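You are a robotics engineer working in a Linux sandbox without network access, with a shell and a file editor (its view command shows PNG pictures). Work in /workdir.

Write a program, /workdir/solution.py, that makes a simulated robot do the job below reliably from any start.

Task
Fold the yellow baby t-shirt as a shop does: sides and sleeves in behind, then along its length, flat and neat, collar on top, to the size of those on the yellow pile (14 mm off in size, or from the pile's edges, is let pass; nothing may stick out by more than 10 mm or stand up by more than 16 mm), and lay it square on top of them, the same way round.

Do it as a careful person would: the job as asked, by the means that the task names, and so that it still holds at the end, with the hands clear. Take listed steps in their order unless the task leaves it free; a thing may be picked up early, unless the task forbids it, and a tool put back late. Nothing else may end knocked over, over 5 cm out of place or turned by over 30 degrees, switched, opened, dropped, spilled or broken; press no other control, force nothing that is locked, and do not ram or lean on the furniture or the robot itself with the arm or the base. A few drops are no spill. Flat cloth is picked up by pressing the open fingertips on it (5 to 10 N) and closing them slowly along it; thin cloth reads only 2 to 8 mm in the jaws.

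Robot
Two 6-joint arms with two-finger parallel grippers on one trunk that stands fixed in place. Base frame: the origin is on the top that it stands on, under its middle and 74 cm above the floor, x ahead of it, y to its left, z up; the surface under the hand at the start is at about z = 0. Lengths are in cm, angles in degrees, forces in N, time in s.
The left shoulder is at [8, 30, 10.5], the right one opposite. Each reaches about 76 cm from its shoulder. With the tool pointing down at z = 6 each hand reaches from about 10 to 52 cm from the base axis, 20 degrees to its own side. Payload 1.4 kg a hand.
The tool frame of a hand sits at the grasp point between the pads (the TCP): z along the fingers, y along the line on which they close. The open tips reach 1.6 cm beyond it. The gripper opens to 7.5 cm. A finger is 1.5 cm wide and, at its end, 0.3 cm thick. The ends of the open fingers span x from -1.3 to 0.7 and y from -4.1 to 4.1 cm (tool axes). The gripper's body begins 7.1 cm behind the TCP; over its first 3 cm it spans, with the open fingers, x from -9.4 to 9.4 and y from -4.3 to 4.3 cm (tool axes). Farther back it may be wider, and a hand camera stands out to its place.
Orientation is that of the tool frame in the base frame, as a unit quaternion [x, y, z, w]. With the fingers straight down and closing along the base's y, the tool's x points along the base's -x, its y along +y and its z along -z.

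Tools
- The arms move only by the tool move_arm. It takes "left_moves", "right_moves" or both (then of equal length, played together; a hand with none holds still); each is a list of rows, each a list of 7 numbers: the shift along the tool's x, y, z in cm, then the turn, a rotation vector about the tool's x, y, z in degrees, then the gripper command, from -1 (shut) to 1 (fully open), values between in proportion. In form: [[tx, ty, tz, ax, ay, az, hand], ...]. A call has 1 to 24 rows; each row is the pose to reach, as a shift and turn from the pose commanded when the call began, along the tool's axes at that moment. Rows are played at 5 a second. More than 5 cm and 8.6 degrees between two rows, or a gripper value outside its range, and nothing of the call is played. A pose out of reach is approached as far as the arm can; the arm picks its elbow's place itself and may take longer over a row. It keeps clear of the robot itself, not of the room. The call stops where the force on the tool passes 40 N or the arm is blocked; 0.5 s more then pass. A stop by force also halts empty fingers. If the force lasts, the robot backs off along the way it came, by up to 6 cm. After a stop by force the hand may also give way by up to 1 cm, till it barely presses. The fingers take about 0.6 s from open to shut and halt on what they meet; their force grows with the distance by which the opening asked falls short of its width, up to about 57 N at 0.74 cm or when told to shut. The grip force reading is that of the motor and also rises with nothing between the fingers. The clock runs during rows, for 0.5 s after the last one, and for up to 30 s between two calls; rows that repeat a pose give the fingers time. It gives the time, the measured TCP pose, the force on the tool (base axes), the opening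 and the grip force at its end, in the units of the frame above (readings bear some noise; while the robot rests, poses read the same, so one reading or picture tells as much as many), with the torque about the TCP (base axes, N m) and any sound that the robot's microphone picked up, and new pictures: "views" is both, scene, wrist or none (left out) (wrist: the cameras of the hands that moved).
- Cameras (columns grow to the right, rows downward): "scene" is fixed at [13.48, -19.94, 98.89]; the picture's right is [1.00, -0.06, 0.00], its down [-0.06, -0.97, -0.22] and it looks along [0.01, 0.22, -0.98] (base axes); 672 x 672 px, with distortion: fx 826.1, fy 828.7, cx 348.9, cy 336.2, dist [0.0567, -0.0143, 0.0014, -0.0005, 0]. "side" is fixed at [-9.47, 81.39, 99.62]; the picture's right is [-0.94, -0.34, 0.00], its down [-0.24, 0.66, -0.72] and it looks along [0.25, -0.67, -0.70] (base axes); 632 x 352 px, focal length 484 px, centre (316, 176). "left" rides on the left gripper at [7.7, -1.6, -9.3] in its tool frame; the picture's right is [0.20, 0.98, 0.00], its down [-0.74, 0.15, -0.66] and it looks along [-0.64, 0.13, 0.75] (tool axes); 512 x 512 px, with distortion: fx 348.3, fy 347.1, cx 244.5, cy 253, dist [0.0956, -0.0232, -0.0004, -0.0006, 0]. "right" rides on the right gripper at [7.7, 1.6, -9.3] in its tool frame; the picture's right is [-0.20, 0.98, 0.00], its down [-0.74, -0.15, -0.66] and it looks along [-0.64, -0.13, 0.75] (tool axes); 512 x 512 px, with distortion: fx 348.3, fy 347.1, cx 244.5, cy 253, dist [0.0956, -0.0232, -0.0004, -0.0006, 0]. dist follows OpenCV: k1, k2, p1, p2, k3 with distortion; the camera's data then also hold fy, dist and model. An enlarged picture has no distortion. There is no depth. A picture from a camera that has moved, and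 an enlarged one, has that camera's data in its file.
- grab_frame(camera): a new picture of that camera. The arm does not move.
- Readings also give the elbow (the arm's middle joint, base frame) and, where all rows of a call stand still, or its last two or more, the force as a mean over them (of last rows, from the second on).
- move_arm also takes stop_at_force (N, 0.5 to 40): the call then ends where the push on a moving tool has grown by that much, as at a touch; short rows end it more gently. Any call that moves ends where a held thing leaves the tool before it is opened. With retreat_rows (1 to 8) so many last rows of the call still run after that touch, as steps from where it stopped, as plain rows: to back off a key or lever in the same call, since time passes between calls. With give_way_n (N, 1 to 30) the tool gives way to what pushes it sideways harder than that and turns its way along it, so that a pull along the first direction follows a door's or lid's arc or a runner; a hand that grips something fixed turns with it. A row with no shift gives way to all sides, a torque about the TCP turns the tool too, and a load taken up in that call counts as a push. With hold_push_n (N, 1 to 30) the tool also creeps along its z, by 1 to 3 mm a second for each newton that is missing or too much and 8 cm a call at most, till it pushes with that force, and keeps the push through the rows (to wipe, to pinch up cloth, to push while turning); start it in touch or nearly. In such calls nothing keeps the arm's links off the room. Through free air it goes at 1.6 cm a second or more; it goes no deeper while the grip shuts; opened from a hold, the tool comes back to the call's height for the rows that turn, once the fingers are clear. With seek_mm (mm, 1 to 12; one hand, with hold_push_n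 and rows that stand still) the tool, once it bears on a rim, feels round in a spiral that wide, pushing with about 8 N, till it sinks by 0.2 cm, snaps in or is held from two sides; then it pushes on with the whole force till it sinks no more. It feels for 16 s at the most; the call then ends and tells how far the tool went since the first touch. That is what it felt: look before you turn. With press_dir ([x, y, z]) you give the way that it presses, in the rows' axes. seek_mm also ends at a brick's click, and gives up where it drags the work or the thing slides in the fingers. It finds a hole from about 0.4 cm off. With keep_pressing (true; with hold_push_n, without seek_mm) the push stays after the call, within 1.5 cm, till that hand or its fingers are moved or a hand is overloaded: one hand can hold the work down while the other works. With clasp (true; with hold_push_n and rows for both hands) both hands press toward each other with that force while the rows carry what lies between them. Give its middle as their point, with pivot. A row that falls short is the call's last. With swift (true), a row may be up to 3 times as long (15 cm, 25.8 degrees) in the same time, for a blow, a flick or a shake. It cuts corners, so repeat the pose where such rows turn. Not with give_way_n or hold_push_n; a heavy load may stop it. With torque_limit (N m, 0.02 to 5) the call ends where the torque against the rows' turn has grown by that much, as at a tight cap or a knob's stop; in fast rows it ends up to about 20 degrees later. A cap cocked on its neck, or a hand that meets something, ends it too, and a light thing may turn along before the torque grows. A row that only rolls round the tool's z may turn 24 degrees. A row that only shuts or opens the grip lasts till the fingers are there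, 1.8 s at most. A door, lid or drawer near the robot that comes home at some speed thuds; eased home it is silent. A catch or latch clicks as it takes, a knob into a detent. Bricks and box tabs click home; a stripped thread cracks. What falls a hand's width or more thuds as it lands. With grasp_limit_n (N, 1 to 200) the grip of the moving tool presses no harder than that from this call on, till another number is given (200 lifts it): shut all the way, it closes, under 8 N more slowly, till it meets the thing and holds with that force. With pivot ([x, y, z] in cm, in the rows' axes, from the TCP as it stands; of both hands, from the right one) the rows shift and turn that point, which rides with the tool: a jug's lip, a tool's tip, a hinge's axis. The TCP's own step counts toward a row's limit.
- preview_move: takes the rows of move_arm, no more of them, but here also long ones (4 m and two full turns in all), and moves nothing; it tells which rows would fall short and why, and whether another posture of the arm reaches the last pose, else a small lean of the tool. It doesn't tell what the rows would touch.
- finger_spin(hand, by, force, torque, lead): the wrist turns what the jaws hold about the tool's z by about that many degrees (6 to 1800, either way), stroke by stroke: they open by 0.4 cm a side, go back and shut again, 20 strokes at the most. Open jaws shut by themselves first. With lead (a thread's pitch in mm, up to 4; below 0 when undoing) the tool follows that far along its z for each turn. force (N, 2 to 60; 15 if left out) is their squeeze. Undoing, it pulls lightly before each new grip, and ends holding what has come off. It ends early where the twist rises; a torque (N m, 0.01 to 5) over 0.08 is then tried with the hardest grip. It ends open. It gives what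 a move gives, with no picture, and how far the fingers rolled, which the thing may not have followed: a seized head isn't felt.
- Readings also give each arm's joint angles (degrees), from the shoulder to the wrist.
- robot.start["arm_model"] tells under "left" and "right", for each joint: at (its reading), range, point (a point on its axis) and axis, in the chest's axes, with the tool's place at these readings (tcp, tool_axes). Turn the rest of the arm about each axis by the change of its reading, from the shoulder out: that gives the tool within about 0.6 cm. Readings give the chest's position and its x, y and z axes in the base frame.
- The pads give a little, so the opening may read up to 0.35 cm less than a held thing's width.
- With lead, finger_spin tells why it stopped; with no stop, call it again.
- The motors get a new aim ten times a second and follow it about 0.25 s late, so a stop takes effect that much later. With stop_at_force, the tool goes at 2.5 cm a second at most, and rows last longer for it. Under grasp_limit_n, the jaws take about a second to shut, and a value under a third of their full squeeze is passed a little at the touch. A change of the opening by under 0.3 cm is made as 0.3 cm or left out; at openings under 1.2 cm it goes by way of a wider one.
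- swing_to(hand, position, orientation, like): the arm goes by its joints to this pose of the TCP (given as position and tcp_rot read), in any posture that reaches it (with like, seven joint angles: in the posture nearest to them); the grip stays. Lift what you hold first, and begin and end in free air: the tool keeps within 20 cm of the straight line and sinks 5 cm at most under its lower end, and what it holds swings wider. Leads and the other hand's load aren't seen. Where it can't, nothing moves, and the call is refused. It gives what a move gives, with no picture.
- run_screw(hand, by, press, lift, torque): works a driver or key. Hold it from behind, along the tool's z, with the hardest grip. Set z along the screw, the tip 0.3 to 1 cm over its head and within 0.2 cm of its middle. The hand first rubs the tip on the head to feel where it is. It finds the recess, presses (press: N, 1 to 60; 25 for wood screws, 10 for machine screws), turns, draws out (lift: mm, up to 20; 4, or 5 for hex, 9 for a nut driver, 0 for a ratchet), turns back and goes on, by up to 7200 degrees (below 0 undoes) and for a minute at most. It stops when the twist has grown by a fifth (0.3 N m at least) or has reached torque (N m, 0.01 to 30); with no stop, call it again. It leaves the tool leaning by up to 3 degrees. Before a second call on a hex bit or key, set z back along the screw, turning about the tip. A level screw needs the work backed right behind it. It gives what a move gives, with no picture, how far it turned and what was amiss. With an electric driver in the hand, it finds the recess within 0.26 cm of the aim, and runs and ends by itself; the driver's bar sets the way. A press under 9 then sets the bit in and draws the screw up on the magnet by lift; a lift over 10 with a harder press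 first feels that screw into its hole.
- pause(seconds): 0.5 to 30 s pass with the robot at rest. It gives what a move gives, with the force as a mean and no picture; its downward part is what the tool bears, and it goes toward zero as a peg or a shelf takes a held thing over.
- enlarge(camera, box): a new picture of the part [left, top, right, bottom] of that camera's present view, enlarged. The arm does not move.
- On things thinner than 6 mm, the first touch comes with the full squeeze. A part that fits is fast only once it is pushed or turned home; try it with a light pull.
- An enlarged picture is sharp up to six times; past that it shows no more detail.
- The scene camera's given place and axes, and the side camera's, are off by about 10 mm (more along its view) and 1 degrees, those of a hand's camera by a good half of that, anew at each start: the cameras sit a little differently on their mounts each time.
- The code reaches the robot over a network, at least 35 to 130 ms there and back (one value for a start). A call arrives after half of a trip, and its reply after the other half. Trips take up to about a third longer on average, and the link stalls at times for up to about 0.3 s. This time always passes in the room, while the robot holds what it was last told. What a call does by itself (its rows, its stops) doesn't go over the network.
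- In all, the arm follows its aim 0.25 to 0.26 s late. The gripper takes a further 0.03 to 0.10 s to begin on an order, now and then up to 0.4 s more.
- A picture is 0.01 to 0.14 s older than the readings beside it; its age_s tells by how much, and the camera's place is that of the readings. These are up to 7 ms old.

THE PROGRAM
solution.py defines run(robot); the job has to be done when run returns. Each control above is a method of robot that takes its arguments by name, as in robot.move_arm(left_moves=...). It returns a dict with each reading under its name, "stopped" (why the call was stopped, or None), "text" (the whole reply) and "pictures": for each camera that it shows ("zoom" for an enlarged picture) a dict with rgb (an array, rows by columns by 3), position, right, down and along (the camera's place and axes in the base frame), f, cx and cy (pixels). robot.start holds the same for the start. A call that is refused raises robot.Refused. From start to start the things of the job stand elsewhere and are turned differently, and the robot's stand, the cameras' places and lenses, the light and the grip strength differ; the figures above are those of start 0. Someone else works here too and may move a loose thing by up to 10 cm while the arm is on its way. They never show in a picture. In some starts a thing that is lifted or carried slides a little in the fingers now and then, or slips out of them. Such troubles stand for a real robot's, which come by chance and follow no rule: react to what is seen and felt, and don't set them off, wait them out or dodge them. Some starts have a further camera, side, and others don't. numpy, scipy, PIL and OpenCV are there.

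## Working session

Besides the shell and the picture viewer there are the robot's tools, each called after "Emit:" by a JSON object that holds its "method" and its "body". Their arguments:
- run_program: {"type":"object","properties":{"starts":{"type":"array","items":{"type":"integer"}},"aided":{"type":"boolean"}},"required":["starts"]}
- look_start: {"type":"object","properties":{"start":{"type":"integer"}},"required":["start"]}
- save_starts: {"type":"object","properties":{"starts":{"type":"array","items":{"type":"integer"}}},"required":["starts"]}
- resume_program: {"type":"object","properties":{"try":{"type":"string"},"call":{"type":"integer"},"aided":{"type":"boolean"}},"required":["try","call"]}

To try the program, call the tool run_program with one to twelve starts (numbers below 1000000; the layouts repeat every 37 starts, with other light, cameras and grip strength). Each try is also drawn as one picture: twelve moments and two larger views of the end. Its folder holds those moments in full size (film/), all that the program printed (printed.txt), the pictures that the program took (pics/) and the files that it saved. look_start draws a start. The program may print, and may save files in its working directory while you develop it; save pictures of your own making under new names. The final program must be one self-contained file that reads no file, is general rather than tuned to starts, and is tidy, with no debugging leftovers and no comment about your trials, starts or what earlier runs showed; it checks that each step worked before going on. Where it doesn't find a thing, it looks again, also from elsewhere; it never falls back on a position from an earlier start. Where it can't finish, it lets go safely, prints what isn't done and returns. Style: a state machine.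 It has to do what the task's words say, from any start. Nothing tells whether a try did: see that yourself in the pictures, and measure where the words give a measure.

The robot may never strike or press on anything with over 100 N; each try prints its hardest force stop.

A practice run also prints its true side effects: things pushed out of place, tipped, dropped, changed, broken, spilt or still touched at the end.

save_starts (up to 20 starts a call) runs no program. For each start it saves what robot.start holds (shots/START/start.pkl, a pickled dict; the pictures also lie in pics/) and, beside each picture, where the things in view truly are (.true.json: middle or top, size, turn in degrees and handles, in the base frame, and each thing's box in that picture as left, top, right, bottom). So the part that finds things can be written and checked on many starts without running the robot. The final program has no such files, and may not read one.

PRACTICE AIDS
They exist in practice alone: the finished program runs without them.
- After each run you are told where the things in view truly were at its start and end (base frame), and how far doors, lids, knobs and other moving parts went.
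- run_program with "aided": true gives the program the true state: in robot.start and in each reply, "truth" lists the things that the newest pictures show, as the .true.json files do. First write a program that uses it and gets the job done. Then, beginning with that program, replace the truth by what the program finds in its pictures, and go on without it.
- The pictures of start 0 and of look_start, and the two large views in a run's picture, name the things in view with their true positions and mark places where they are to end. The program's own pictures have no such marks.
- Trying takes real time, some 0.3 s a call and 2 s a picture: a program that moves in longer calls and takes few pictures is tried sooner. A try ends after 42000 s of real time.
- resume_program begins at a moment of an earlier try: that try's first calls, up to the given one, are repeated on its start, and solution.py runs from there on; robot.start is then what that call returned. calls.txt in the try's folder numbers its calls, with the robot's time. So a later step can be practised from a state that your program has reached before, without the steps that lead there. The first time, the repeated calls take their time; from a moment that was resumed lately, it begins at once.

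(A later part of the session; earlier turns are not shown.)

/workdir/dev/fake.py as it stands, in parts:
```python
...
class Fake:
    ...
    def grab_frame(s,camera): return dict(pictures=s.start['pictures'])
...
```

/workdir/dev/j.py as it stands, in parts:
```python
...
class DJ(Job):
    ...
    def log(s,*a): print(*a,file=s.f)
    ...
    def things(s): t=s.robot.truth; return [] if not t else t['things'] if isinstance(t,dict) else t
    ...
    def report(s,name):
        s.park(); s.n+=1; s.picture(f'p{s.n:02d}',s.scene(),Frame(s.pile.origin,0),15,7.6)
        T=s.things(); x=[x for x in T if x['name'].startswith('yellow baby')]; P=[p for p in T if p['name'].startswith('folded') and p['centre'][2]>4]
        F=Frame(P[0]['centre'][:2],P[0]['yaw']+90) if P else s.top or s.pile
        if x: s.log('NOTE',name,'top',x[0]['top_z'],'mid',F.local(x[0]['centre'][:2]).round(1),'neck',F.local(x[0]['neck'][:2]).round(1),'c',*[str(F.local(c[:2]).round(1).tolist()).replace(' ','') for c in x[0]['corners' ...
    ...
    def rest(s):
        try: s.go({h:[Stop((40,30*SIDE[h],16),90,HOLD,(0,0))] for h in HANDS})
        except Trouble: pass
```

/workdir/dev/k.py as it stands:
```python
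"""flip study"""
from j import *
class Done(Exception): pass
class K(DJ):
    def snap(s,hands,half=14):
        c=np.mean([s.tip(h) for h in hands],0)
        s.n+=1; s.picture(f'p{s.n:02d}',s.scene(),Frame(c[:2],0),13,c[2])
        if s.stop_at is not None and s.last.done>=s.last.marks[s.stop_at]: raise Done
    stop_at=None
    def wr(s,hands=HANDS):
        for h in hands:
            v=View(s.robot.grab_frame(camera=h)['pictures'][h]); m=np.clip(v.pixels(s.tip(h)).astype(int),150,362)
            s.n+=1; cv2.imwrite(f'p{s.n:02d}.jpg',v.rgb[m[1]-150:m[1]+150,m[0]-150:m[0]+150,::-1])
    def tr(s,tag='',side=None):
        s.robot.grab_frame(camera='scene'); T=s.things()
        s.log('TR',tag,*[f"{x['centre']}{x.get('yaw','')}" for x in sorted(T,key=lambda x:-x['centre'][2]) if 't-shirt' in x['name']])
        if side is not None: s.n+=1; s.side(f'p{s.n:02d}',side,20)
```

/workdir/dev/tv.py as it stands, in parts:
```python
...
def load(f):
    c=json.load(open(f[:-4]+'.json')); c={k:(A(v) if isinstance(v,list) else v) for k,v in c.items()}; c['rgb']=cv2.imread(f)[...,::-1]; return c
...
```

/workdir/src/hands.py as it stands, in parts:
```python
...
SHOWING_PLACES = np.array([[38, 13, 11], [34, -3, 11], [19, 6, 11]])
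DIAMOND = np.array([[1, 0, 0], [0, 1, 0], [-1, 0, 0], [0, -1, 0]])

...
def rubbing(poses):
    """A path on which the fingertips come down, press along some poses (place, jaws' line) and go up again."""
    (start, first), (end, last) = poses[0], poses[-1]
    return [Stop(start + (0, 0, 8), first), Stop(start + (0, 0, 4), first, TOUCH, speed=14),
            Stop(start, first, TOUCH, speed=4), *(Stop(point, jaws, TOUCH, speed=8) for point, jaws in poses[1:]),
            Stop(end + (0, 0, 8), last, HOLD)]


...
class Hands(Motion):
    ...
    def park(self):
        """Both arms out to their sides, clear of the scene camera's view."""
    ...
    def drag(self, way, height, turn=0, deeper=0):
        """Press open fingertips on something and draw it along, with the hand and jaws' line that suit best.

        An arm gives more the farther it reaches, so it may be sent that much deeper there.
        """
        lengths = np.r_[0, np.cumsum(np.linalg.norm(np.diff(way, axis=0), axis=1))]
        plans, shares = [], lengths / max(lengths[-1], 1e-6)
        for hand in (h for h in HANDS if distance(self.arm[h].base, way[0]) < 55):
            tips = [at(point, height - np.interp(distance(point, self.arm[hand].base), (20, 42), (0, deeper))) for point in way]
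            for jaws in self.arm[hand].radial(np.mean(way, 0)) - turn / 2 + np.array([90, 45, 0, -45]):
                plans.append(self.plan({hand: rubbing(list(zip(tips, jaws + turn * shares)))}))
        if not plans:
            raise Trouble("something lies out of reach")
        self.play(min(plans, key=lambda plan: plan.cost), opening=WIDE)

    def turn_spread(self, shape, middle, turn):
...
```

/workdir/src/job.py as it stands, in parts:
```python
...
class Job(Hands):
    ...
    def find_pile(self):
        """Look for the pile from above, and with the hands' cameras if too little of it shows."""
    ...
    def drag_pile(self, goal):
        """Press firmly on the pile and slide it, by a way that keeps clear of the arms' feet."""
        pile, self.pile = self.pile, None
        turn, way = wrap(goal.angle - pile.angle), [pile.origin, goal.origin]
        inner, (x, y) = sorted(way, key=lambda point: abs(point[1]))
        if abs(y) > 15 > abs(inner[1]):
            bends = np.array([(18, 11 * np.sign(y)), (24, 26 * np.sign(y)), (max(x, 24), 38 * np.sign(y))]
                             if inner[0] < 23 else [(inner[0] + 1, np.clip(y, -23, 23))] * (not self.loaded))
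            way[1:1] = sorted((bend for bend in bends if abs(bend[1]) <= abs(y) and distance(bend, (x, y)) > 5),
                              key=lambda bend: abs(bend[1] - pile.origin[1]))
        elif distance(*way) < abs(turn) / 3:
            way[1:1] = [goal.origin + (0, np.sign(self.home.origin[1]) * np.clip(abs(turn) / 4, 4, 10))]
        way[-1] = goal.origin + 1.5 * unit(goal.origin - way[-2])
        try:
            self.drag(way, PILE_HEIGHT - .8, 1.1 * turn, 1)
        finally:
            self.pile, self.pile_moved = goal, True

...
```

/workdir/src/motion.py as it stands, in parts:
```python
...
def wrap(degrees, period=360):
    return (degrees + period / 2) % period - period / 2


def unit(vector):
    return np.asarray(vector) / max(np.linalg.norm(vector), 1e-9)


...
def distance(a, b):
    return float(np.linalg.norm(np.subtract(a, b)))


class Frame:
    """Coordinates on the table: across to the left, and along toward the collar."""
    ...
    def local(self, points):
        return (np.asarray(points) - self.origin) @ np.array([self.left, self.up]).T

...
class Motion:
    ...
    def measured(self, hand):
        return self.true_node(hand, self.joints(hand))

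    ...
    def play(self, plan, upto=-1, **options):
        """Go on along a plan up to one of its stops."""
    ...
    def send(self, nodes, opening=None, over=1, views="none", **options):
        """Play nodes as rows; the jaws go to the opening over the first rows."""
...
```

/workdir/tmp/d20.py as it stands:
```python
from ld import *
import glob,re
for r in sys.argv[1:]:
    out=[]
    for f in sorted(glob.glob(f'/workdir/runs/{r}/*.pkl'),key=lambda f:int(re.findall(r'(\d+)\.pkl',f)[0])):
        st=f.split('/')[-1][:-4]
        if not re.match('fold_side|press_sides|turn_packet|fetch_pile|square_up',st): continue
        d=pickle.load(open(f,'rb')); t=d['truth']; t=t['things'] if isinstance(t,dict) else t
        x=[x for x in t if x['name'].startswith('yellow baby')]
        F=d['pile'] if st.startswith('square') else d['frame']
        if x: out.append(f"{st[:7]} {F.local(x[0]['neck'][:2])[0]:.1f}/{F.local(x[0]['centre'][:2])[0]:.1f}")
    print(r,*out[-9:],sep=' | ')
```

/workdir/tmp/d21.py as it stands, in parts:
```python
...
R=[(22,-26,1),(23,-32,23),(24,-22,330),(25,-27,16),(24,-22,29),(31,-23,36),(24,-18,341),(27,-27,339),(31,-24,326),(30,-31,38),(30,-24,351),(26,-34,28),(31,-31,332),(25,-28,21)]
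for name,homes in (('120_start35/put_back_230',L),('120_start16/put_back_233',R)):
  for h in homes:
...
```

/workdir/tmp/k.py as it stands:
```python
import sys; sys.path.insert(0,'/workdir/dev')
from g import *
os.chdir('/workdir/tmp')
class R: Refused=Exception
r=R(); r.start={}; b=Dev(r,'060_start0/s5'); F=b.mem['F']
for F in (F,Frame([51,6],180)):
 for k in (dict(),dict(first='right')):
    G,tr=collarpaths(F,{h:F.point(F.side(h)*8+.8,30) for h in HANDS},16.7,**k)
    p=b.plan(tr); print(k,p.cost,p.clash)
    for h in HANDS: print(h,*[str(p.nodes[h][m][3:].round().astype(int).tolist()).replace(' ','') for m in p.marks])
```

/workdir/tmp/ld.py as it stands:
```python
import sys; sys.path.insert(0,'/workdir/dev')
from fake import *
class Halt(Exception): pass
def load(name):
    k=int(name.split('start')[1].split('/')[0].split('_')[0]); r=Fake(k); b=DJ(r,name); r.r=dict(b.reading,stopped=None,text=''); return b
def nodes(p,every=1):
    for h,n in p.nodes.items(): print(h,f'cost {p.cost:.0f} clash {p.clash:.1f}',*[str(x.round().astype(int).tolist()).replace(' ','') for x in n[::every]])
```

View /workdir/tmp/a.jpg

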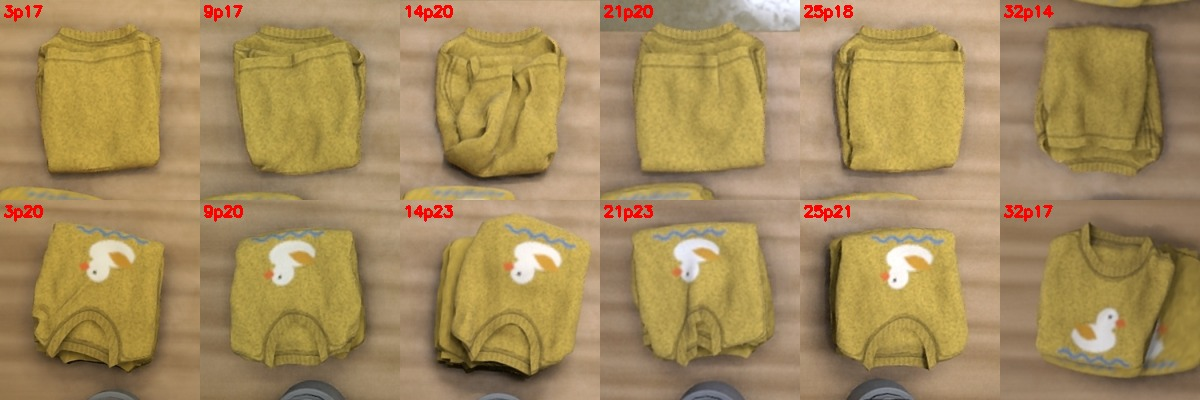

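```bash
cd /workdir/tmp/dry && export PYTHONPATH=$PYTHONPATH:/workdir/tmp; python3 ../d20.py 118_start3 118_start21 118_start9 118_start25 117_start5 117_start10 117_start29 120_start16 120_start32 120_start35 120_start36 | sed 's/fold_si/F/g; s/turn_pa/T/g; s/press_s/P/; s/fetch_p/f/g'; cd /workdir; for r in 118_start3 118_start21 118_start9 118_start25 117_start5 117_start10 117_start29 120_start16 120_start32 120_start35 120_start36; do echo -n "$r "; awk '/^STATE stack/{f=1} /^STATE check_stack/{f=0} f&&/PINCH/{printf "%s ", $0}' runs/$r/log.txt; grep -m1 -E '^NOTE [lr] ' runs/$r/log.txt; done
```

```text
118_start3 | T -0.2/0.2 | T 1.0/0.9 | f 0.1/0.0 | f 0.1/0.0 | square_ -1.9/-0.6
118_start21 | T 0.8/0.0 | T 2.1/1.4 | f 0.7/-0.0 | f 0.7/-0.0 | square_ -2.9/0.1
118_start9 | T 0.4/-0.1 | T 1.3/1.0 | f 0.3/-0.1 | f 0.3/-0.1 | square_ -0.8/-0.7
118_start25 | T -0.2/-0.0 | T 0.4/0.3 | square_ -0.6/0.2
117_start5 | T -0.5/0.4 | T 0.6/1.3 | f -0.8/-0.1 | f -0.8/-0.1 | square_ -0.3/0.4
117_start10 | T 0.2/0.1 | T 1.1/0.9 | f 0.2/0.0 | f 0.2/0.0 | f 0.2/0.0 | T 0.1/-0.2 | f 0.5/0.1 | square_ -0.4/0.3
117_start29 | T 0.2/0.5 | T 1.3/1.3 | T 1.1/1.0 | f 0.5/0.8 | f 0.5/0.8 | square_ -0.6/0.1
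120_start16 | P 0.9/-0.1 | press_s 0.8/-0.1 | T 1.4/0.1 | T 1.3/0.3 | T 0.5/-0.8 | f 1.3/-0.3 | f 1.3/-0.3 | f 1.3/-0.3 | square_ -3.0/0.1
120_start32 | P 1.2/0.1 | T 0.7/0.4 | T -0.8/-1.3 | T -0.3/-0.3 | f 0.4/0.2 | f 0.4/0.2 | f 0.4/0.2 | square_ -1.4/-0.4 | square_ -1.7/-0.6
120_start35 | F -1.1/-0.7 | F -1.8/-3.2 | P -1.6/-0.7 | T -1.3/-0.7 | T -0.3/0.2 | f -1.5/-0.8 | f -1.5/-0.8 | square_ 0.5/0.9
120_start36 | F -0.5/-0.2 | F -0.4/2.2 | P -0.1/-0.4 | T -0.6/-0.2 | T -0.1/0.3 | f -0.2/-0.2 | f -0.2/-0.2 | square_ -0.2/0.1 | square_ 0.1/0.2
118_start3 PINCH calls 2 ('l', 0.7) ('r', 0.7) NOTE l [8.9 7.8 7.5 8.5 8.6]
118_start21 PINCH calls 2 ('l', 0.68) ('r', 0.66) NOTE l [9.  7.9 7.2 7.9 7.8]
118_start9 PINCH calls 2 ('l', 0.7) ('r', 0.78) NOTE r [6.6 7.1 7.7 8.3 8.3]
118_start25 PINCH calls 2 ('l', 0.68) ('r', 0.72) NOTE l [11.1 10.3  7.3  8.2  8.2]
117_start5 PINCH calls 3 ('l', 0.55) ('r', 0.81) NOTE l [7.9 7.  7.5 8.2 8.3]
117_start10 PINCH calls 7 ('l', 0.26) ('r', 0.73) PINCH calls 2 ('l', 0.89) ('r', 0.86) NOTE r [6.3 6.8 7.1 7.9 8. ]
117_start29 PINCH calls 2 ('l', 0.49) ('r', 0.68) NOTE l [5.4 6.2 6.8 7.3 7.5]
120_start16 PINCH calls 2 ('l', 0.74) ('r', 0.64) NOTE l [11.1 10.3  6.8  7.6  7.6]
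120_start32 PINCH calls 2 ('l', 0.72) ('r', 0.68) NOTE r [6.6 7.  7.2 8.2 9.1]
120_start35 PINCH calls 3 ('l', 0.66) ('r', 0.75) NOTE l [7.4 6.3 6.6 7.4 7.6]
120_start36 PINCH calls 3 ('l', 0.76) ('r', 0.84) NOTE r [7.4 7.4 7.2 7.4 7.5]
```

```bash
cd /workdir && grep -n -A22 'class Proxy' dev/h.py; python3 - <<'E'
import pickle,sys
sys.path[:0]=['/workdir/src','/workdir/dev']
d=pickle.load(open('/workdir/runs/127_start16/finish_260.pkl','rb')); t=d['truth']; t=t['things'] if isinstance(t,dict) else t
for x in t:
    if 't-shirt' in x['name']: print(x)
E
grep -A9 'STATE put_back call 233' runs/127_start16/log.txt | cut -c1-150;  grep -A6 'STATE put_back call 237' runs/127_start16/log.txt | cut -c1-150; ls shots/16/pics
```

```text
14:class Proxy:
15-    def __init__(s,robot): s._r=robot; s.start=robot.start; s.Refused=robot.Refused; s.calls=0; s.truth=robot.start.get('truth')
16-    def __getattr__(s,n):
17-        def f(**k):
18-            r=getattr(s._r,n)(**k); s.calls+=1
19-            if r.get('truth'): s.truth=r['truth']
20-            return r
21-        return f
22-class Dev(Motion):
23-    def __init__(s,robot,state=None):
24-        s.f=open('log.txt','w',buffering=1); s.t0=time.time(); s.mem={}; s.start=startno(); s.tag=''
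25-        if not state: return super().__init__(Proxy(robot))
26-        s.robot=Proxy(robot); d=pickle.load(open('/workdir/runs/'+state+'.pkl','rb')); s.robot.calls,s.robot.truth=d.pop('calls'),d.pop('truth'); s.__dict__.update(d); s.pile_top=6
27-        if not isinstance(s.pile,Frame): s.pile=Frame(s.mem['pile'][:2],s.mem['pyaw']+90)
28-    def log(s,*a): print(*a,file=s.f)
29-    def save(s,name):
30-        s.log('SAVE',name,s.robot.calls); pickle.dump(dict({k:getattr(s,k) for k in('arm','aim','grip','reading','mem','pile')},calls=s.robot.calls,truth=s.robot.truth),open(name+'.pkl','wb'))
31-    def things(s): t=s.robot.truth; return t['things'] if isinstance(t,dict) else t
32-    def shirt(s): return next((x for x in s.things() if x['name'].startswith('yellow baby')),None)
33-    def plan(s,paths):
34-        t=time.process_time(); p=super().plan(paths); s.log(f'  plan cost={p.cost:.1f} clash={p.clash:.1f} cpu={time.process_time()-t:.1f}'); return p
35-    def send(s,nodes,**k):
36-        try: super().send(nodes,**k)
{'name': 'yellow baby t-shirt', 'centre': [23.4, -21.9, 7.0], 'corners': [[13.8, -18.1, 6.8], [18.8, -31.4, 6.2], [33.1, -27.9, 7.2], [27.3, -10.9, 6.2]], 'top_z': 8.9, 'own_corners': [[27.9, -15.7, 6.6], [30.9, -22.9, 7.0], [24.1, -17.7, 7.0], [29.0, -20.7, 6.7]], 'lies_open': 0.29, 'neck': [32.2, -21.5, 6.6]}
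{'name': 'folded baby t-shirt', 'centre': [24.7, -21.0, 5.0], 'size': [16.3, 17.8, 2.0], 'yaw': -71.0, 'tilt': 0, 'foot_top_z': [4.0, 6.0]}
{'name': 'folded baby t-shirt', 'centre': [25.0, -21.1, 3.0], 'size': [16.3, 17.8, 2.0], 'yaw': -70.0, 'tilt': 0, 'foot_top_z': [1.8, 4.2]}
{'name': 'folded baby t-shirt', 'centre': [25.4, -20.3, 1.0], 'size': [16.3, 17.8, 2.0], 'yaw': -73.0, 'tilt': 0, 'foot_top_z': [-0.2, 2.2]}
STATE put_back call 233
  plan cost=1 clash=-2.1
  #234 t=639 w=4 |r [ 15.2 -49.9  14.2] d=[0.2 0.1 0.2] [-36.   9. -10.] o=7.45 f=2.8
PILE [37.7 -0.8] 357
  plan cost=3 clash=-1.5
  #237 t=656 w=96 |r [ 23.1 -23.1  13.1] d=[-0.   0.  -0.1] [-36.   8.   0.] o=7.45 f=-2.3
STATE put_back call 237
  plan cost=0 clash=-1.5
  #238 t=659 w=99 |r [ 14.9 -49.9  14. ] d=[-0.1  0.1 -0. ] [-66.   1. -10.] o=7.45 f=-4.3
PILE [ 25.8 -19.8] 23 ([25.7, -20.3, 5.0], 20.0)
STATE put_back call 237
  plan cost=0 clash=-1.5
  #238 t=659 w=99 |r [ 14.9 -49.9  14. ] d=[-0.1  0.1 -0. ] [-66.   1. -10.] o=7.45 f=-4.3
PILE [ 25.8 -19.8] 23 ([25.7, -20.3, 5.0], 20.0)
  plan cost=1 clash=-1.5
  #241 t=670 w=147 |r [ 23.1 -23.   13. ] d=[ 0.2 -0.1 -0.2] [29.  8.  0.] o=7.45 f=-2.9
STATE put_back call 241
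000_left.json
000_left.png
000_left.true.json
000_right.json
000_right.png
000_right.true.json
000_scene.json
000_scene.png
000_scene.true.json
000_side.json
000_side.png
000_side.true.json
```

```bash
cd /workdir && sed -n '/^class Motion/,$p' src/motion.py
```

```text
class Motion:
    """Plans hand orientations that keep the arms clear, and plays the paths."""

    def __init__(self, robot):
        self.robot, self.reading = robot, robot.start
        chest = np.array(robot.start["chest position"])
        self.model = {h: Arm(robot.start["arm_model"][h], chest) for h in HANDS}
        self.arm = dict(self.model)
        self.aim = {h: self.measured(h) for h in HANDS}
        self.grip = {h: self.opening(h) for h in HANDS}
        self.pile, self.pile_top, self.farthest, self.astray = None, PILE_HEIGHT, FARTHEST_X, set()

    def opening(self, hand):
        return self.reading[hand + "_opening"]

    def read_pose(self, hand):
        rotation = Rotation.from_quat([self.reading[hand + "_tcp_rot"]])
        return np.array(self.reading[hand + "_position"]) + rotation.apply(TIP), rotation

    def joints(self, hand):
        tip, rotation = self.read_pose(hand)
        return self.model[hand].solve(tip, rotation.as_matrix())[0]

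    def true_node(self, hand, joints):
        tip, rotation = self.arm[hand].forward(joints)
        return np.r_[tip[0], tool_turns(rotation[0])]

    def measured(self, hand):
        return self.true_node(hand, self.joints(hand))

    def tip(self, hand):
        return self.measured(hand)[:3]

    def commands(self, hand, nodes):
        """The TCP places and orientations to ask for, so that the hand truly gets to these nodes."""
        joints = self.arm[hand].solve(nodes[:, :3], tool_rotation(nodes[:, 3:]).as_matrix())[0]
        tips, rotations = self.model[hand].forward(joints)
        return tips - rotations.apply(TIP), rotations

    def correct(self, hand, errors):
        """From now on, allow for these errors of an arm."""
        aim = self.aim[hand]
        joints = self.arm[hand].solve(aim[:3], tool_rotation(aim[3:]).as_matrix())[0]
        self.arm[hand] = self.model[hand].with_errors(errors)
        self.aim[hand] = self.true_node(hand, joints)

    def postures(self, hand, tip, axes):
        """The joints' margin, and the balls round the arm both as it truly stands and as the robot reads it."""
        joints, margin, balls = self.arm[hand].solve(tip, axes)
        tip, rotation = self.model[hand].forward(joints)
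        return margin, np.stack([balls, self.model[hand].solve(tip, rotation.as_matrix())[2]], 1)

    def balls(self, hand, node):
        return self.postures(hand, node[:3], tool_rotation(node[3:]).as_matrix())[1][0]

    def plan(self, paths):
        """paths gives equally many stops for each hand that moves."""
        steps, marks = [], []
        for i in range(len(next(iter(paths.values())))):
            count = 1
            for hand, path in paths.items():
                way = distance(path[i].tip, path[i - 1].tip if i else self.aim[hand][:3])
                free = FREE in (path[i].firm, path[max(i - 1, 0)].firm)
                turn = 0 if free else abs(wrap(path[i].jaws - path[max(i - 1, 0)].jaws))
                count = max(count, int(np.ceil(max(way / 5, turn / 40))), 4 * (free and (i == 0 or way > 8)),
                            6 * (path[i].firm == AIMED))
            steps.append(count)
            marks.append(sum(steps))
        wishes = {h: self.wishes(h, path, marks) for h, path in paths.items()}
        options = {h: [self.options(h, *node) for node in zip(*wishes[h])] for h in paths}
        balls = {h: [self.balls(h, self.aim[h])] * marks[-1] if h not in paths else None for h in HANDS}
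        best = None
        for first in paths:
            nodes, costs, trial = {}, {}, dict(balls)
            for hand in (first, OTHER[first], first) if len(paths) == 2 else (first,):
                nodes[hand], trial[hand], costs[hand] = self.search(
                    hand, wishes[hand][0], options[hand], trial[OTHER[hand]])
            cost, clash = sum(c[0] for c in costs.values()), max(c[1] for c in costs.values())
            if best is None or cost < best.cost:
                speeds = np.repeat([stop.speed for stop in paths[first]], steps)
                best = Plan(nodes, speeds, marks, cost, clash)
            if clash <= 0:
                break
        return best

    def wishes(self, hand, path, marks):
        """The wished node, and its weights, at each step of the path; free moves bow round the arm's foot."""
        arm, start, steps = self.arm[hand], self.aim[hand], np.arange(1, marks[-1] + 1)
        stops = np.array([np.r_[start[:3], start[4:]]] + [
            np.r_[s.tip, s.lean + (s.firm[1] <= 1) * np.clip(2 * (s.tip[2] - 13), 0, 50) * heading(arm.radial(s.tip))]
            for s in path])
        nodes = np.array([np.interp(steps, [0] + marks, column) for column in stops.T]).T
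        places, yaws, before, radials = [0], [start[3]], None, arm.radial(stops)
        for stop, mark in zip(path, marks):
            if stop.jaws is not None or mark == marks[-1]:
                yaw = arm.radial(stop.tip) if stop.jaws is None else stop.jaws + 90
                if stop.firm == AIMED:
                    change = np.diff(wrap([start[3], yaw] - radials[[0, -1]]) + radials[[0, -1]])[0]
                elif before is not None and FREE not in (before.firm, stop.firm):
                    change = wrap(stop.jaws - before.jaws)
                else:
                    change = wrap(yaw - yaws[-1], 180)
                places.append(mark)
                yaws.append(yaws[-1] + change)
                before = stop
        firm = np.array([FREE] + [stop.firm for stop in path])
        ahead = np.searchsorted(marks, steps) + 1
        weights = np.where(np.isin(steps, marks)[:, None], firm[ahead], np.minimum(firm[ahead], firm[ahead - 1]))
        reach = np.interp(steps, [0] + marks, np.linalg.norm(stops[:, :2] - arm.base, axis=1))
        turn = np.interp(steps, [0] + marks, radials)
        free = weights[:, 0] == 0
        nodes[free, :2] = (arm.base + reach[:, None] * heading(turn))[free]
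        return np.insert(nodes, 3, np.interp(steps, places, yaws), axis=1), weights

    def options(self, hand, node, weights):
        """Cost, clearance and balls of every orientation near the wished one, and how fast the yaw may stray."""
        strays = STRAYS.reshape(-1, 3)
        usable = np.flatnonzero(np.abs(wrap(strays[:, 0], 180)) <= (45 if weights[0] else 90))
        margin, balls = self.postures(hand, node[:3], tool_rotation(node[3:] + strays[usable]).as_matrix())
        keep = margin >= min(-3, np.sort(margin)[-30])
        usable, strays, margin, balls = usable[keep], strays[usable[keep]], margin[keep], balls[keep]
        under = balls[:, 0, 2:12, 2] - RADII[2:12]
        if self.pile is not None:
            beyond = np.abs(self.pile.local(balls[:, 0, 2:12, :2])) - PILE_HALF
            beside = np.linalg.norm(np.maximum(beyond, 0), axis=-1) - RADII[2:12] - 2
            under = np.minimum(under, np.maximum(beside, under - self.pile_top - 1.5))
        gap = np.minimum.reduce([body_gap(balls), rear_gap(balls[:, 0]), under.min(1) + .5, (margin - 5) / 2,
                                 self.farthest - (balls[:, 0, :, 0] + RADII).max(1) + 1.5])
        along = (strays[:, 1:] * heading(node[3] + strays[:, 0] + 90)).sum(1)
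        across = (strays[:, 1:] ** 2).sum(1) - along ** 2
        cost = (weights[0] * (wrap(strays[:, 0], 180) / 20) ** 2 + (weights[1] * along ** 2 + weights[2] * across) / 400
                + weights[3] * (np.abs(strays[:, 0]) > 90) + .1 * (wrap(node[3] + strays[:, 0] - self.arm[hand].radial(node)) / 90) ** 2)
        return usable, cost, gap, balls, 60 if weights[0] < 1 else 15

    def search(self, hand, wishes, options, others):
        """The cheapest smooth chain of orientations, by dynamic programming."""
        yaw_change = np.abs(wrap(YAW_STEPS[:, None] - YAW_STEPS))
        lean_cost = ((LEAN_STEPS[:, None] - LEAN_STEPS) / 16) ** 2
        changes = [((yaw_change / 45) ** 2 + 1e4 * (yaw_change > option[4]), lean_cost, lean_cost) for option in options]
        total = np.full(STRAYS.shape[:3], 1e6)
        total[tuple(np.array(total.shape) // 2)] = 0
        tables, gaps = [], []
        for k, (usable, cost, gap, balls, _) in enumerate(options):
            if others is not None:
                gap = np.minimum(gap, arm_gap(balls, others[k]) - .5)
            for axis, change in enumerate(changes[k]):
                total = np.moveaxis((np.moveaxis(total, axis, -1)[..., None] + change).min(-2), -1, axis)
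            own = np.full(total.size, 1e5)
            own[usable] = cost + 4 * np.maximum(0, 1.5 - gap) ** 2
            total = total + own.reshape(total.shape)
            tables.append(total)
            gaps.append(gap)
        nodes, balls, clash, onward = [], [], -np.inf, 0
        for k in reversed(range(len(options))):
            best = np.argmin(tables[k] + onward)
            i, j, m = np.unravel_index(best, total.shape)
            onward = changes[k][0][i][:, None, None] + lean_cost[j][:, None] + lean_cost[m]
            option = min(np.searchsorted(options[k][0], best), len(gaps[k]) - 1)
            nodes.insert(0, wishes[k] + np.r_[0, 0, 0, STRAYS[i, j, m]])
            balls.insert(0, options[k][3][option])
            clash = max(clash, -gaps[k][option] if options[k][0][option] == best else 99)
        nodes = np.array([self.aim[hand]] + nodes)
        nodes[:, 3] = np.degrees(np.unwrap(np.radians(nodes[:, 3])))
        between = np.linspace(nodes[:-1], nodes[1:], 5, axis=1).reshape(-1, 6)
        joints = self.arm[hand].solve(between[:, :3], tool_rotation(between[:, 3:]).as_matrix())[0]
        unwinds = np.abs(np.diff(joints, axis=0)).max() > 140
        return nodes, balls, (total.min() + 1e3 * unwinds, 99 if unwinds else clash)

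    def play(self, plan, upto=-1, **options):
        """Go on along a plan up to one of its stops."""
        if not plan.feasible:
            raise Trouble("no clear path for the arms")
        first, last = plan.done, plan.marks[upto]
        nodes = {h: np.vstack([self.aim[h], n[first + 1:last + 1]]) for h, n in plan.nodes.items()}
        for n in nodes.values():
            n[0, 3] = n[1, 3] + wrap(n[0, 3] - n[1, 3])
        rows = np.full(last - first, 1e-3)
        for n in nodes.values():
            shifts = np.linalg.norm(np.diff(n[:, :3], axis=0), axis=1)
            rows = np.maximum.reduce([rows, shifts * 5 / plan.speeds[first:last], turn_between(n[:-1], n[1:]) / 7.5])
        clock = np.r_[0, np.cumsum(rows)]
        ends = clock[[0] + [m - first for m in plan.marks if first < m <= last]]
        times = np.concatenate([np.linspace(a, b, int(np.ceil(b - a)) + 1)[1:] for a, b in zip(ends, ends[1:])])
        plan.done = last
        self.send({h: np.array([np.interp(times, clock, c) for c in n.T]).T for h, n in nodes.items()}, **options)

    def go(self, paths, **options):
        self.play(self.plan(paths), **options)

    def shift(self, shifts, rows=1, **options):
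        """A short straight move with the orientation kept."""
        self.send({h: self.aim[h] + np.linspace(0, np.r_[by, 0, 0, 0], rows + 1)[1:] for h, by in shifts.items()},
                  **options)

    def send(self, nodes, opening=None, over=1, views="none", **options):
        """Play nodes as rows; the jaws go to the opening over the first rows."""
        detours = 0
        while count := len(next(iter(nodes.values()))):
            moves, grips = {}, {}
            for hand, n in nodes.items():
                places, rotations = self.commands(hand, np.vstack([self.aim[hand], n[:24]]))
                back = rotations[0].inv()
                grips[hand] = np.interp(np.arange(1, len(places)), [0, over],
                                        [self.grip[hand], self.grip[hand] if opening is None else opening])
                moves[hand + "_moves"] = np.c_[back.apply(places[1:] - places[0]),
                                               (back * rotations[1:]).as_rotvec(degrees=True),
                                               np.clip(grips[hand] / 3.75 - 1, -1, 1)].tolist()
            try:
                self.reading = self.robot.move_arm(**moves, **options, views=views if count <= 24 else "none")
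            except self.robot.Refused as refusal:
                raise Trouble(f"move refused: {refusal}")
            short = re.search(r"out of reach[^\n]*?row (\d+)[^\n]*?short by ([\d.]+)", self.reading["text"])
            row = int(short.group(1)) if short else min(count, 24)
            for hand, n in nodes.items():
                self.aim[hand], self.grip[hand] = n[row - 1].copy(), grips[hand][row - 1]
                if self.reading["stopped"] or f"{hand} hand out of reach" in self.reading["text"]:
                    kept = 3 * (not self.reading["stopped"] and float(short.group(2)) < .8)
                    self.aim[hand][kept:] = self.measured(hand)[kept:]
                    self.astray.add(hand)
            if self.reading["stopped"]:
                raise Trouble(self.reading["stopped"])
            if not short:
                nodes = {h: n[24:] for h, n in nodes.items()}
                continue
            detours += 1
            if row >= count and all(distance(self.aim[h][:3], n[-1, :3]) < 1.5 for h, n in nodes.items()):
                return
            if detours > 3:
                raise Trouble("a pose is out of reach")
            nodes = self.rejoined({h: n[min(row + 1, count - 1):] for h, n in nodes.items()})

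    def settle(self):
        """After a move was cut short, command the intended pose anew, since rows count from the last command."""
        while self.astray:
            hand = self.astray.pop()
            places, rotations = self.commands(hand, self.aim[hand][None])
            try:
                self.reading = self.robot.swing_to(
                    hand=hand, position=places[0].tolist(), orientation=rotations[0].as_quat().tolist(),
                    like=list(self.reading[hand + "_joint angles"]))
            except self.robot.Refused:
                self.aim[hand] = self.measured(hand)

    def rejoined(self, nodes):
        """Nodes with rows put before them that lead there from the present pose."""
        steps = {}
        for hand, n in nodes.items():
            self.aim[hand][3] = n[0, 3] + wrap(self.aim[hand][3] - n[0, 3])
            steps[hand] = n[0] - self.aim[hand]
        rows = 1 + int(max(max(np.linalg.norm(s[:3]) / 3, np.linalg.norm(s[3:]) / 5) for s in steps.values()))
        return {h: np.vstack([np.linspace(self.aim[h], n[0], rows + 1)[1:], n[1:]]) for h, n in nodes.items()}
```

```bash
cd /workdir && cat >> dev/k.py <<'E'
    def rel(s,tag=''):
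        T={}
        for cam in ('side','scene','right','left'):
            try: s.robot.grab_frame(camera=cam)
            except Exception: continue
            T.update({(x['name'][:6],x['name'][0]=='f' and round(x['centre'][2])):x for x in s.things() if 't-shirt' in x['name']})
            if ('folded',5) in T and ('yellow',False) in T: break
        else: return s.log('REL',tag,'?',list(T))
        P,x=T['folded',5],T['yellow',False]; F=Frame(P['centre'][:2],P['yaw']+90); f=lambda p:','.join(f'{v:.1f}' for v in F.local(p[:2]))
        C=sorted(x['corners'],key=lambda c:tuple(np.sign(F.local(c[:2]))[::-1]))
        s.log('REL',tag,'pile',P['centre'][:2],round(F.angle),'| mid',f(x['centre']),'n',f(x['neck']),'c',*map(f,C),'z',x['top_z'],'| low',*[f(T[k]['centre']) for k in (('folded',3),('folded',1)) if k in T])
        return F
E
cat > solution.py <<'E'
import sys; sys.path.insert(0,'/workdir/dev')
from k import *
def run(robot):
    b=K(robot,'120_start16/put_back_233'); b.n=0
    b.park(); b.rel('start')
    pile,goal,b.pile=b.pile,b.home,None; turn=1.1*wrap(goal.angle-pile.angle); u=unit(goal.origin-pile.origin); L=distance(goal.origin,pile.origin)
    h='right'; ds=[0,4,12,L,L+4,L+2,L,L-2]
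    pts=[pile.origin+d*u for d in ds]
    tips=[at(p,5.2-np.interp(distance(p,b.arm[h].base),(20,42),(0,1))) for p in pts]
    jaws=pile.angle+90
    plan=b.plan({h:rubbing([(t,jaws+turn*min(d/L,1)) for t,d in zip(tips,[0,4,12,L,L,L,L,L])])})
    for i,d in enumerate(ds):
        b.play(plan,2+i,opening=WIDE); b.rel(f'{d:.0f}')
    b.play(plan); b.rel('up'); b.pile=goal; b.report('end'); b.rest()
E
```

```text
(no output)
```

Emit:
{"method": "resume_program", "body": {"try": "120_start16", "call": 233, "aided": true}}

```text
start 16: the program ran to its end; ended at 664 s after 26 calls; force stops 0; side effects: none; picture: runs/128_start16/film.png
truly, at the start (base frame, cm): yellow baby t-shirt middle [20.2, 4.6, 1.7], its own corners (two of the hem, then the upper outer ends) [[20.7, 8.9, 0.2], [18.1, 5.7, 0.2], [28.5, -1.2, 0.2], [13.0, 2.1, 1.2]], the middle of its top edge [16.5, 12.5, 0.3], 35% lying open; folded baby t-shirt middle [23.8, -21.9, 5.0], turned -61.0 degrees; folded baby t-shirt middle [24.3, -22.6, 3.0], turned -59.0 degrees; folded baby t-shirt middle [24.4, -21.6, 1.0], turned -62.0 degrees; camomile sample pack middle [24.5, 54.5, 1.2], turned -88.0 degrees; rose sample pack middle [15.0, 54.5, 1.2], turned -95.0 degrees; aloe sample pack middle [5.5, 54.5, 1.2], turned -86.0 degrees
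truly, at the end (base frame, cm): yellow baby t-shirt middle [26.0, -21.6, 7.1], its own corners (two of the hem, then the upper outer ends) [[29.7, -16.2, 6.7], [33.1, -21.9, 7.0], [26.6, -17.5, 7.2], [31.5, -20.3, 6.8]], the middle of its top edge [34.5, -21.1, 6.2], 28% lying open; folded baby t-shirt middle [26.5, -21.0, 5.0], turned -68.0 degrees; folded baby t-shirt middle [26.9, -21.2, 3.0], turned -67.0 degrees; folded baby t-shirt middle [27.3, -20.4, 1.0], turned -70.0 degrees; camomile sample pack middle [24.5, 54.5, 1.2], turned -88.0 degrees; rose sample pack middle [15.0, 54.5, 1.2], turned -95.0 degrees; aloe sample pack middle [5.5, 54.5, 1.2], turned -86.0 degrees
truly, parts that move: teal sample box inner wall turns from 90 (shut) to 0 (open) degrees: -0 at the start, -0 to -0 on the way, -0 at the end; teal sample box wall top turns from 90 (shut) to 0 (open) degrees: -0 at the start, -0 to -0 on the way, -0 at the end; teal sample box front wall turns from 90 (shut) to 0 (open) degrees: -0 at the start, -0 to -0 on the way, -0 at the end; teal sample box left front ear turns from 90 (shut) to 0 (open) degrees: -0 at the start, -0 to -0 on the way, -0 at the end; teal sample box right front ear turns from 90 (shut) to 0 (open) degrees: -0 at the start, -0 to -0 on the way, -0 at the end; teal sample box left side turns from 90 (shut) to 0 (open) degrees: 0 at the start, 0 to 0 on the way, 0 at the end; teal sample box right side turns from 90 (shut) to 0 (open) degrees: 0 at the start, 0 to 0 on the way, 0 at the end
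```

```bash
cd /workdir && cat runs/128_start16/log.txt | sed -E 's/t=[0-9]+ w=[0-9]+ //' | cut -c1-170
```

```text
  plan cost=1 clash=-2.1
  #234 |r [ 15.2 -50.   14.2] d=[ 0.2 -0.   0.2] [-36.   9. -10.] o=7.45 f=3.7
REL start ? [('yellow', False)]
  plan cost=2 clash=-1.5
  #239 |r [37.9 -0.8  6.9] d=[ 0.1 -0.1  2.7] [-4.  0.  0.] o=7.47 f=9.4
REL 0 pile [37.9, -0.6] -3 | mid -0.1,-0.5 n -3.3,7.8 c -7.4,-8.2 6.9,-8.0 -8.5,6.1 8.2,6.3 z 9.5 | low -1.0,0.2 -0.6,0.6
  #241 |r [37.3 -1.6  7.2] d=[1.7 2.6 2.8] [2. 0. 0.] o=7.43 f=12.3
REL 4 pile [37.9, -0.6] -3 | mid -0.2,-0.6 n -3.3,7.8 c -7.5,-8.2 6.7,-8.1 -8.4,6.1 8.1,6.2 z 9.7 | low -1.0,0.2 -0.6,0.6
  #243 |r [33.4 -8.2  7. ] d=[2.2 2.6 2.4] [14.  0.  0.] o=7.43 f=11.0
REL 12 pile [34.2, -6.9] 6 | mid -0.4,-0.6 n -3.3,7.7 c -7.8,-8.3 6.4,-8.3 -8.3,6.3 8.3,6.1 z 9.7 | low -0.3,0.4 0.1,0.9
  #245 |r [ 27.4 -19.2   6.7] d=[3.4 2.6 1.5] [33.  0.  0.] o=7.43 f=9.5
REL 25 pile [28.1, -17.6] 22 | mid -0.5,-0.7 n -3.2,7.6 c -7.9,-8.2 6.2,-8.5 -8.2,6.3 8.3,6.1 z 9.8 | low -0.3,0.3 0.3,0.9
  #247 |r [ 25.7 -22.7   6.8] d=[4.  2.4 1.6] [33.  0.  0.] o=7.45 f=12.4
REL 29 pile [26.6, -21.0] 22 | mid -0.4,-0.8 n -3.2,7.4 c -7.8,-8.3 6.2,-8.5 -8.3,6.1 8.3,6.1 z 9.8 | low -0.3,0.2 0.3,0.9
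  #249 |r [ 25.7 -22.4   6.8] d=[2.9 1.1 1.6] [33.  0.  0.] o=7.43 f=13.5
REL 27 pile [26.6, -21.0] 22 | mid -0.4,-0.8 n -3.1,7.5 c -7.9,-8.3 6.2,-8.5 -8.2,6.2 8.3,6.1 z 9.8 | low -0.3,0.2 0.3,0.9
  #251 |r [ 25.8 -22.1   6.9] d=[ 1.9 -0.3  1.7] [33.  0.  0.] o=7.43 f=13.3
REL 25 pile [26.6, -21.0] 22 | mid -0.4,-0.8 n -3.1,7.4 c -7.9,-8.3 6.2,-8.5 -8.2,6.3 8.3,6.1 z 9.7 | low -0.3,0.2 0.3,0.9
  #253 |r [ 25.7 -21.7   6.9] d=[ 0.7 -1.6  1.8] [33.  0.  0.] o=7.41 f=18.1
REL 23 pile [26.5, -21.0] 22 | mid -0.4,-0.7 n -3.1,7.4 c -7.9,-8.2 6.3,-8.4 -8.2,6.4 8.4,6.2 z 9.6 | low -0.3,0.3 0.3,1.0
  #255 |r [ 24.8 -20.4  13.1] d=[-0.3 -0.3 -0.1] [33.  0.  8.] o=7.45 f=-3.2
REL up pile [26.5, -21.0] 22 | mid -0.4,-0.7 n -3.1,7.4 c -7.9,-8.3 6.3,-8.4 -8.4,6.5 8.4,6.1 z 9.3 | low -0.3,0.3 0.3,1.0
  plan cost=1 clash=-1.6
  #257 |r [ 15.  -50.3  14.2] d=[ 0.  -0.3  0.2] [24.  9. -2.] o=7.45 f=3.0
NOTE end top 9.3 mid [-0.4 -0.7] neck [-3.1  7.4] c [6.3,-8.4] [-7.9,-8.3] [-8.4,6.5] [8.4,6.1] P [ 0.2 -2.7] 7 [-0.3,0.3] [0.3,1.0]
  plan cost=1 clash=-1.6
  #259 |l [40.  29.8 15.8] d=[-0.  -0.2 -0.2] [360.  14.  -0.] o=2.19 f=1.9 |r [ 40.  -29.9  16. ] d=[-0.   0.1  0. ] [ 0. 14. -0.] o=7.45 f=0.7
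```

```bash
cd /workdir && cat dev/ed.py; sed -n 1,75p src/motion.py
```

```text
def sub(f,old,new):
    s=open(f).read(); assert old in s,(f,old[:50]); open(f,'w').write(s.replace(old,new))
def between(f,a,b,new):
    s=open(f).read(); i=s.index(a); j=s.index(b,i) if b else len(s); open(f,'w').write(s[:i]+new+s[j:])
M,V,H,J=('/workdir/src/'+n+'.py' for n in('motion','vision','hands','job')); D='/workdir/dev/j.py'
import copy
import re
from collections import Counter

import cv2
import numpy as np
from scipy import ndimage, optimize
from scipy.spatial.transform import Rotation

HANDS = ("left", "right")
SIDE = {"left": 1, "right": -1}
OTHER = {"left": "right", "right": "left"}
PILE_HALF, PILE_HEIGHT = np.array([8.15, 8.9]), 6


class Trouble(Exception):
    """A step did not go as it should."""


# ---------------------------------------------------------------- geometry

def heading(degrees):
    angle = np.radians(degrees)
    return np.stack([np.cos(angle), np.sin(angle)], -1)


def bearing(vector):
    vector = np.asarray(vector)
    return np.degrees(np.arctan2(vector[..., 1], vector[..., 0]))


def wrap(degrees, period=360):
    return (degrees + period / 2) % period - period / 2


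def unit(vector):
    return np.asarray(vector) / max(np.linalg.norm(vector), 1e-9)


def at(point, height):
    return np.array([point[0], point[1], height], float)


def distance(a, b):
    return float(np.linalg.norm(np.subtract(a, b)))


class Frame:
    """Coordinates on the table: across to the left, and along toward the collar."""

    def __init__(self, origin, angle):
        self.origin, self.angle = np.array(origin, float), float(angle)
        self.up, self.left = heading(angle), heading(angle + 90)

    def point(self, across, along):
        return self.origin + np.multiply.outer(across, self.left) + np.multiply.outer(along, self.up)

    def local(self, points):
        return (np.asarray(points) - self.origin) @ np.array([self.left, self.up]).T

    def shifted(self, across, along, turn=0):
        return Frame(self.point(across, along), self.angle + turn)

    def side(self, hand):
        """The sign of across on this hand's side."""
        return SIDE[hand] * np.sign(self.left[1])


# ---------------------------------------------------------------- arms

DOWN = Rotation.from_quat([0, 1, 0, 0])
TIP = np.array([0, 0, 1.6])
# Balls (x, y, z, radius) round the left hand, from its fingertips, in tool axes.
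HAND_BALLS = np.array([[-.5, 3, -4.6, 2.5], [-.5, -3, -4.6, 2.5], [-7, 3.5, -9, 2.5], [-7, -3.5, -9, 2.5],
                       [-2.5, 0, -10, 4], [8.7, -1.8, -12.4, 1.6], [-4.6, 0, -17, 4.2]])
```

View /workdir/runs/128_start16/p01.jpg

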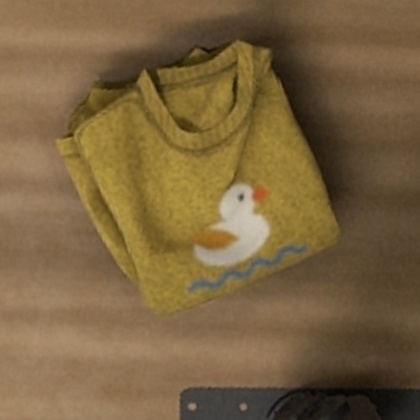

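```bash
cd /workdir && cat > tmp/e33.py <<'E'
import sys; sys.path.insert(0,'/workdir/dev'); from ed import *
sub(H,'''        self.play(min(plans, key=lambda plan: plan.cost), opening=WIDE)
''','''        plan = min(plans, key=lambda plan: plan.cost)
        self.play(plan, -2, opening=WIDE)
        self.catch_up(*plan.nodes)

    def catch_up(self, hand):
        """Send a dragging hand on by as much as it trails; then ease the pull, so that it lifts off without a jerk."""
        goal, level = self.aim[hand], np.array([1, 1, 0, 1, 0, 0])
        for _ in range(3):
            missing = np.clip(wrap(goal - self.measured(hand)), -MOST_LAG, MOST_LAG)
            if np.linalg.norm(missing[:2]) > .8:
                self.send({hand: self.aim[hand] + np.linspace(0, missing, 4)[1:]})
        eased = self.aim[hand] + np.linspace(0, wrap(self.measured(hand) - self.aim[hand]) * level, 5)[1:]
        self.send({hand: np.vstack([eased, eased[-1] + np.outer([0, 1.5, 3, 5.5, 8], [0, 0, 1, 0, 0, 0])])})
''')
sub(H,'DIAMOND =','MOST_LAG = np.array([4, 4, 0, 10, 0, 0])\nDIAMOND =')
sub(J,'goal.origin + 1.5 * unit(goal.origin - way[-2])','goal.origin + 1.2 * unit(goal.origin - way[-2])')
E
python3 tmp/e33.py; cat > solution.py <<'E'
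import sys; sys.path.insert(0,'/workdir/dev')
from k import *
def run(robot):
    b=K(robot,'120_start16/put_back_233'); b.n=0
    try:
        b.park(); b.drag_pile(b.home); b.log('yaw',b.measured('right')[3]); b.rel('drag'); b.find_pile()
        b.pat(b.pile,[(2.4,2),(-2.4,2),(-2.4,-1),(2.4,-1),(2.4,-4),(-2.4,-4)],PILE_HEIGHT+.1,WIDE); b.rel('pat'); b.report('end')
        b.drag_pile(Frame((17,2),60)); b.rel('drag'); b.find_pile()
        b.drag_pile(Frame((24,45),30)); b.rel('drag'); b.find_pile()
    except Exception: b.log(traceback.format_exc()); print('CRASH')
    b.rest()
E
```

```text
(no output)
```

Emit:
{"method": "resume_program", "body": {"try": "120_start16", "call": 233, "aided": true}}

```text
start 16: the program ran to its end; ended at 750 s after 36 calls; force stops 0; side effects: tee pile was pushed out of place; picture: runs/129_start16/film.png
truly, at the start (base frame, cm): yellow baby t-shirt middle [20.2, 4.6, 1.7], its own corners (two of the hem, then the upper outer ends) [[20.7, 8.9, 0.2], [18.1, 5.7, 0.2], [28.5, -1.2, 0.2], [13.0, 2.1, 1.2]], the middle of its top edge [16.5, 12.5, 0.3], 35% lying open; folded baby t-shirt middle [23.8, -21.9, 5.0], turned -61.0 degrees; folded baby t-shirt middle [24.3, -22.6, 3.0], turned -59.0 degrees; folded baby t-shirt middle [24.4, -21.6, 1.0], turned -62.0 degrees; camomile sample pack middle [24.5, 54.5, 1.2], turned -88.0 degrees; rose sample pack middle [15.0, 54.5, 1.2], turned -95.0 degrees; aloe sample pack middle [5.5, 54.5, 1.2], turned -86.0 degrees
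truly, at the end (base frame, cm): yellow baby t-shirt middle [23.0, 44.6, 7.1], its own corners (two of the hem, then the upper outer ends) [[26.1, 50.5, 6.6], [30.2, 44.8, 7.0], [23.3, 48.9, 7.1], [28.3, 46.6, 7.0]], the middle of its top edge [31.8, 46.5, 6.2], 29% lying open; folded baby t-shirt middle [23.5, 45.0, 5.0], turned -61.0 degrees; folded baby t-shirt middle [23.8, 44.2, 3.0], turned -60.0 degrees; folded baby t-shirt middle [24.0, 45.1, 1.0], turned -63.0 degrees; camomile sample pack middle [23.5, 59.3, 1.2], turned -68.0 degrees; rose sample pack middle [14.9, 54.7, 1.2], turned -95.0 degrees; aloe sample pack middle [5.5, 54.5, 1.2], turned -86.0 degrees
truly, parts that move: teal sample box inner wall turns from 90 (shut) to 0 (open) degrees: -0 at the start, -0 to -0 on the way, -0 at the end; teal sample box wall top turns from 90 (shut) to 0 (open) degrees: -0 at the start, -0 to -0 on the way, -0 at the end; teal sample box front wall turns from 90 (shut) to 0 (open) degrees: -0 at the start, -0 to -0 on the way, -0 at the end; teal sample box left front ear turns from 90 (shut) to 0 (open) degrees: -0 at the start, -0 to -0 on the way, -0 at the end; teal sample box right front ear turns from 90 (shut) to 0 (open) degrees: -0 at the start, -0 to -0 on the way, -0 at the end; teal sample box left side turns from 90 (shut) to 0 (open) degrees: 0 at the start, 0 to 0 on the way, 0 at the end; teal sample box right side turns from 90 (shut) to 0 (open) degrees: 0 at the start, 0 to 0 on the way, 0 at the end
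```

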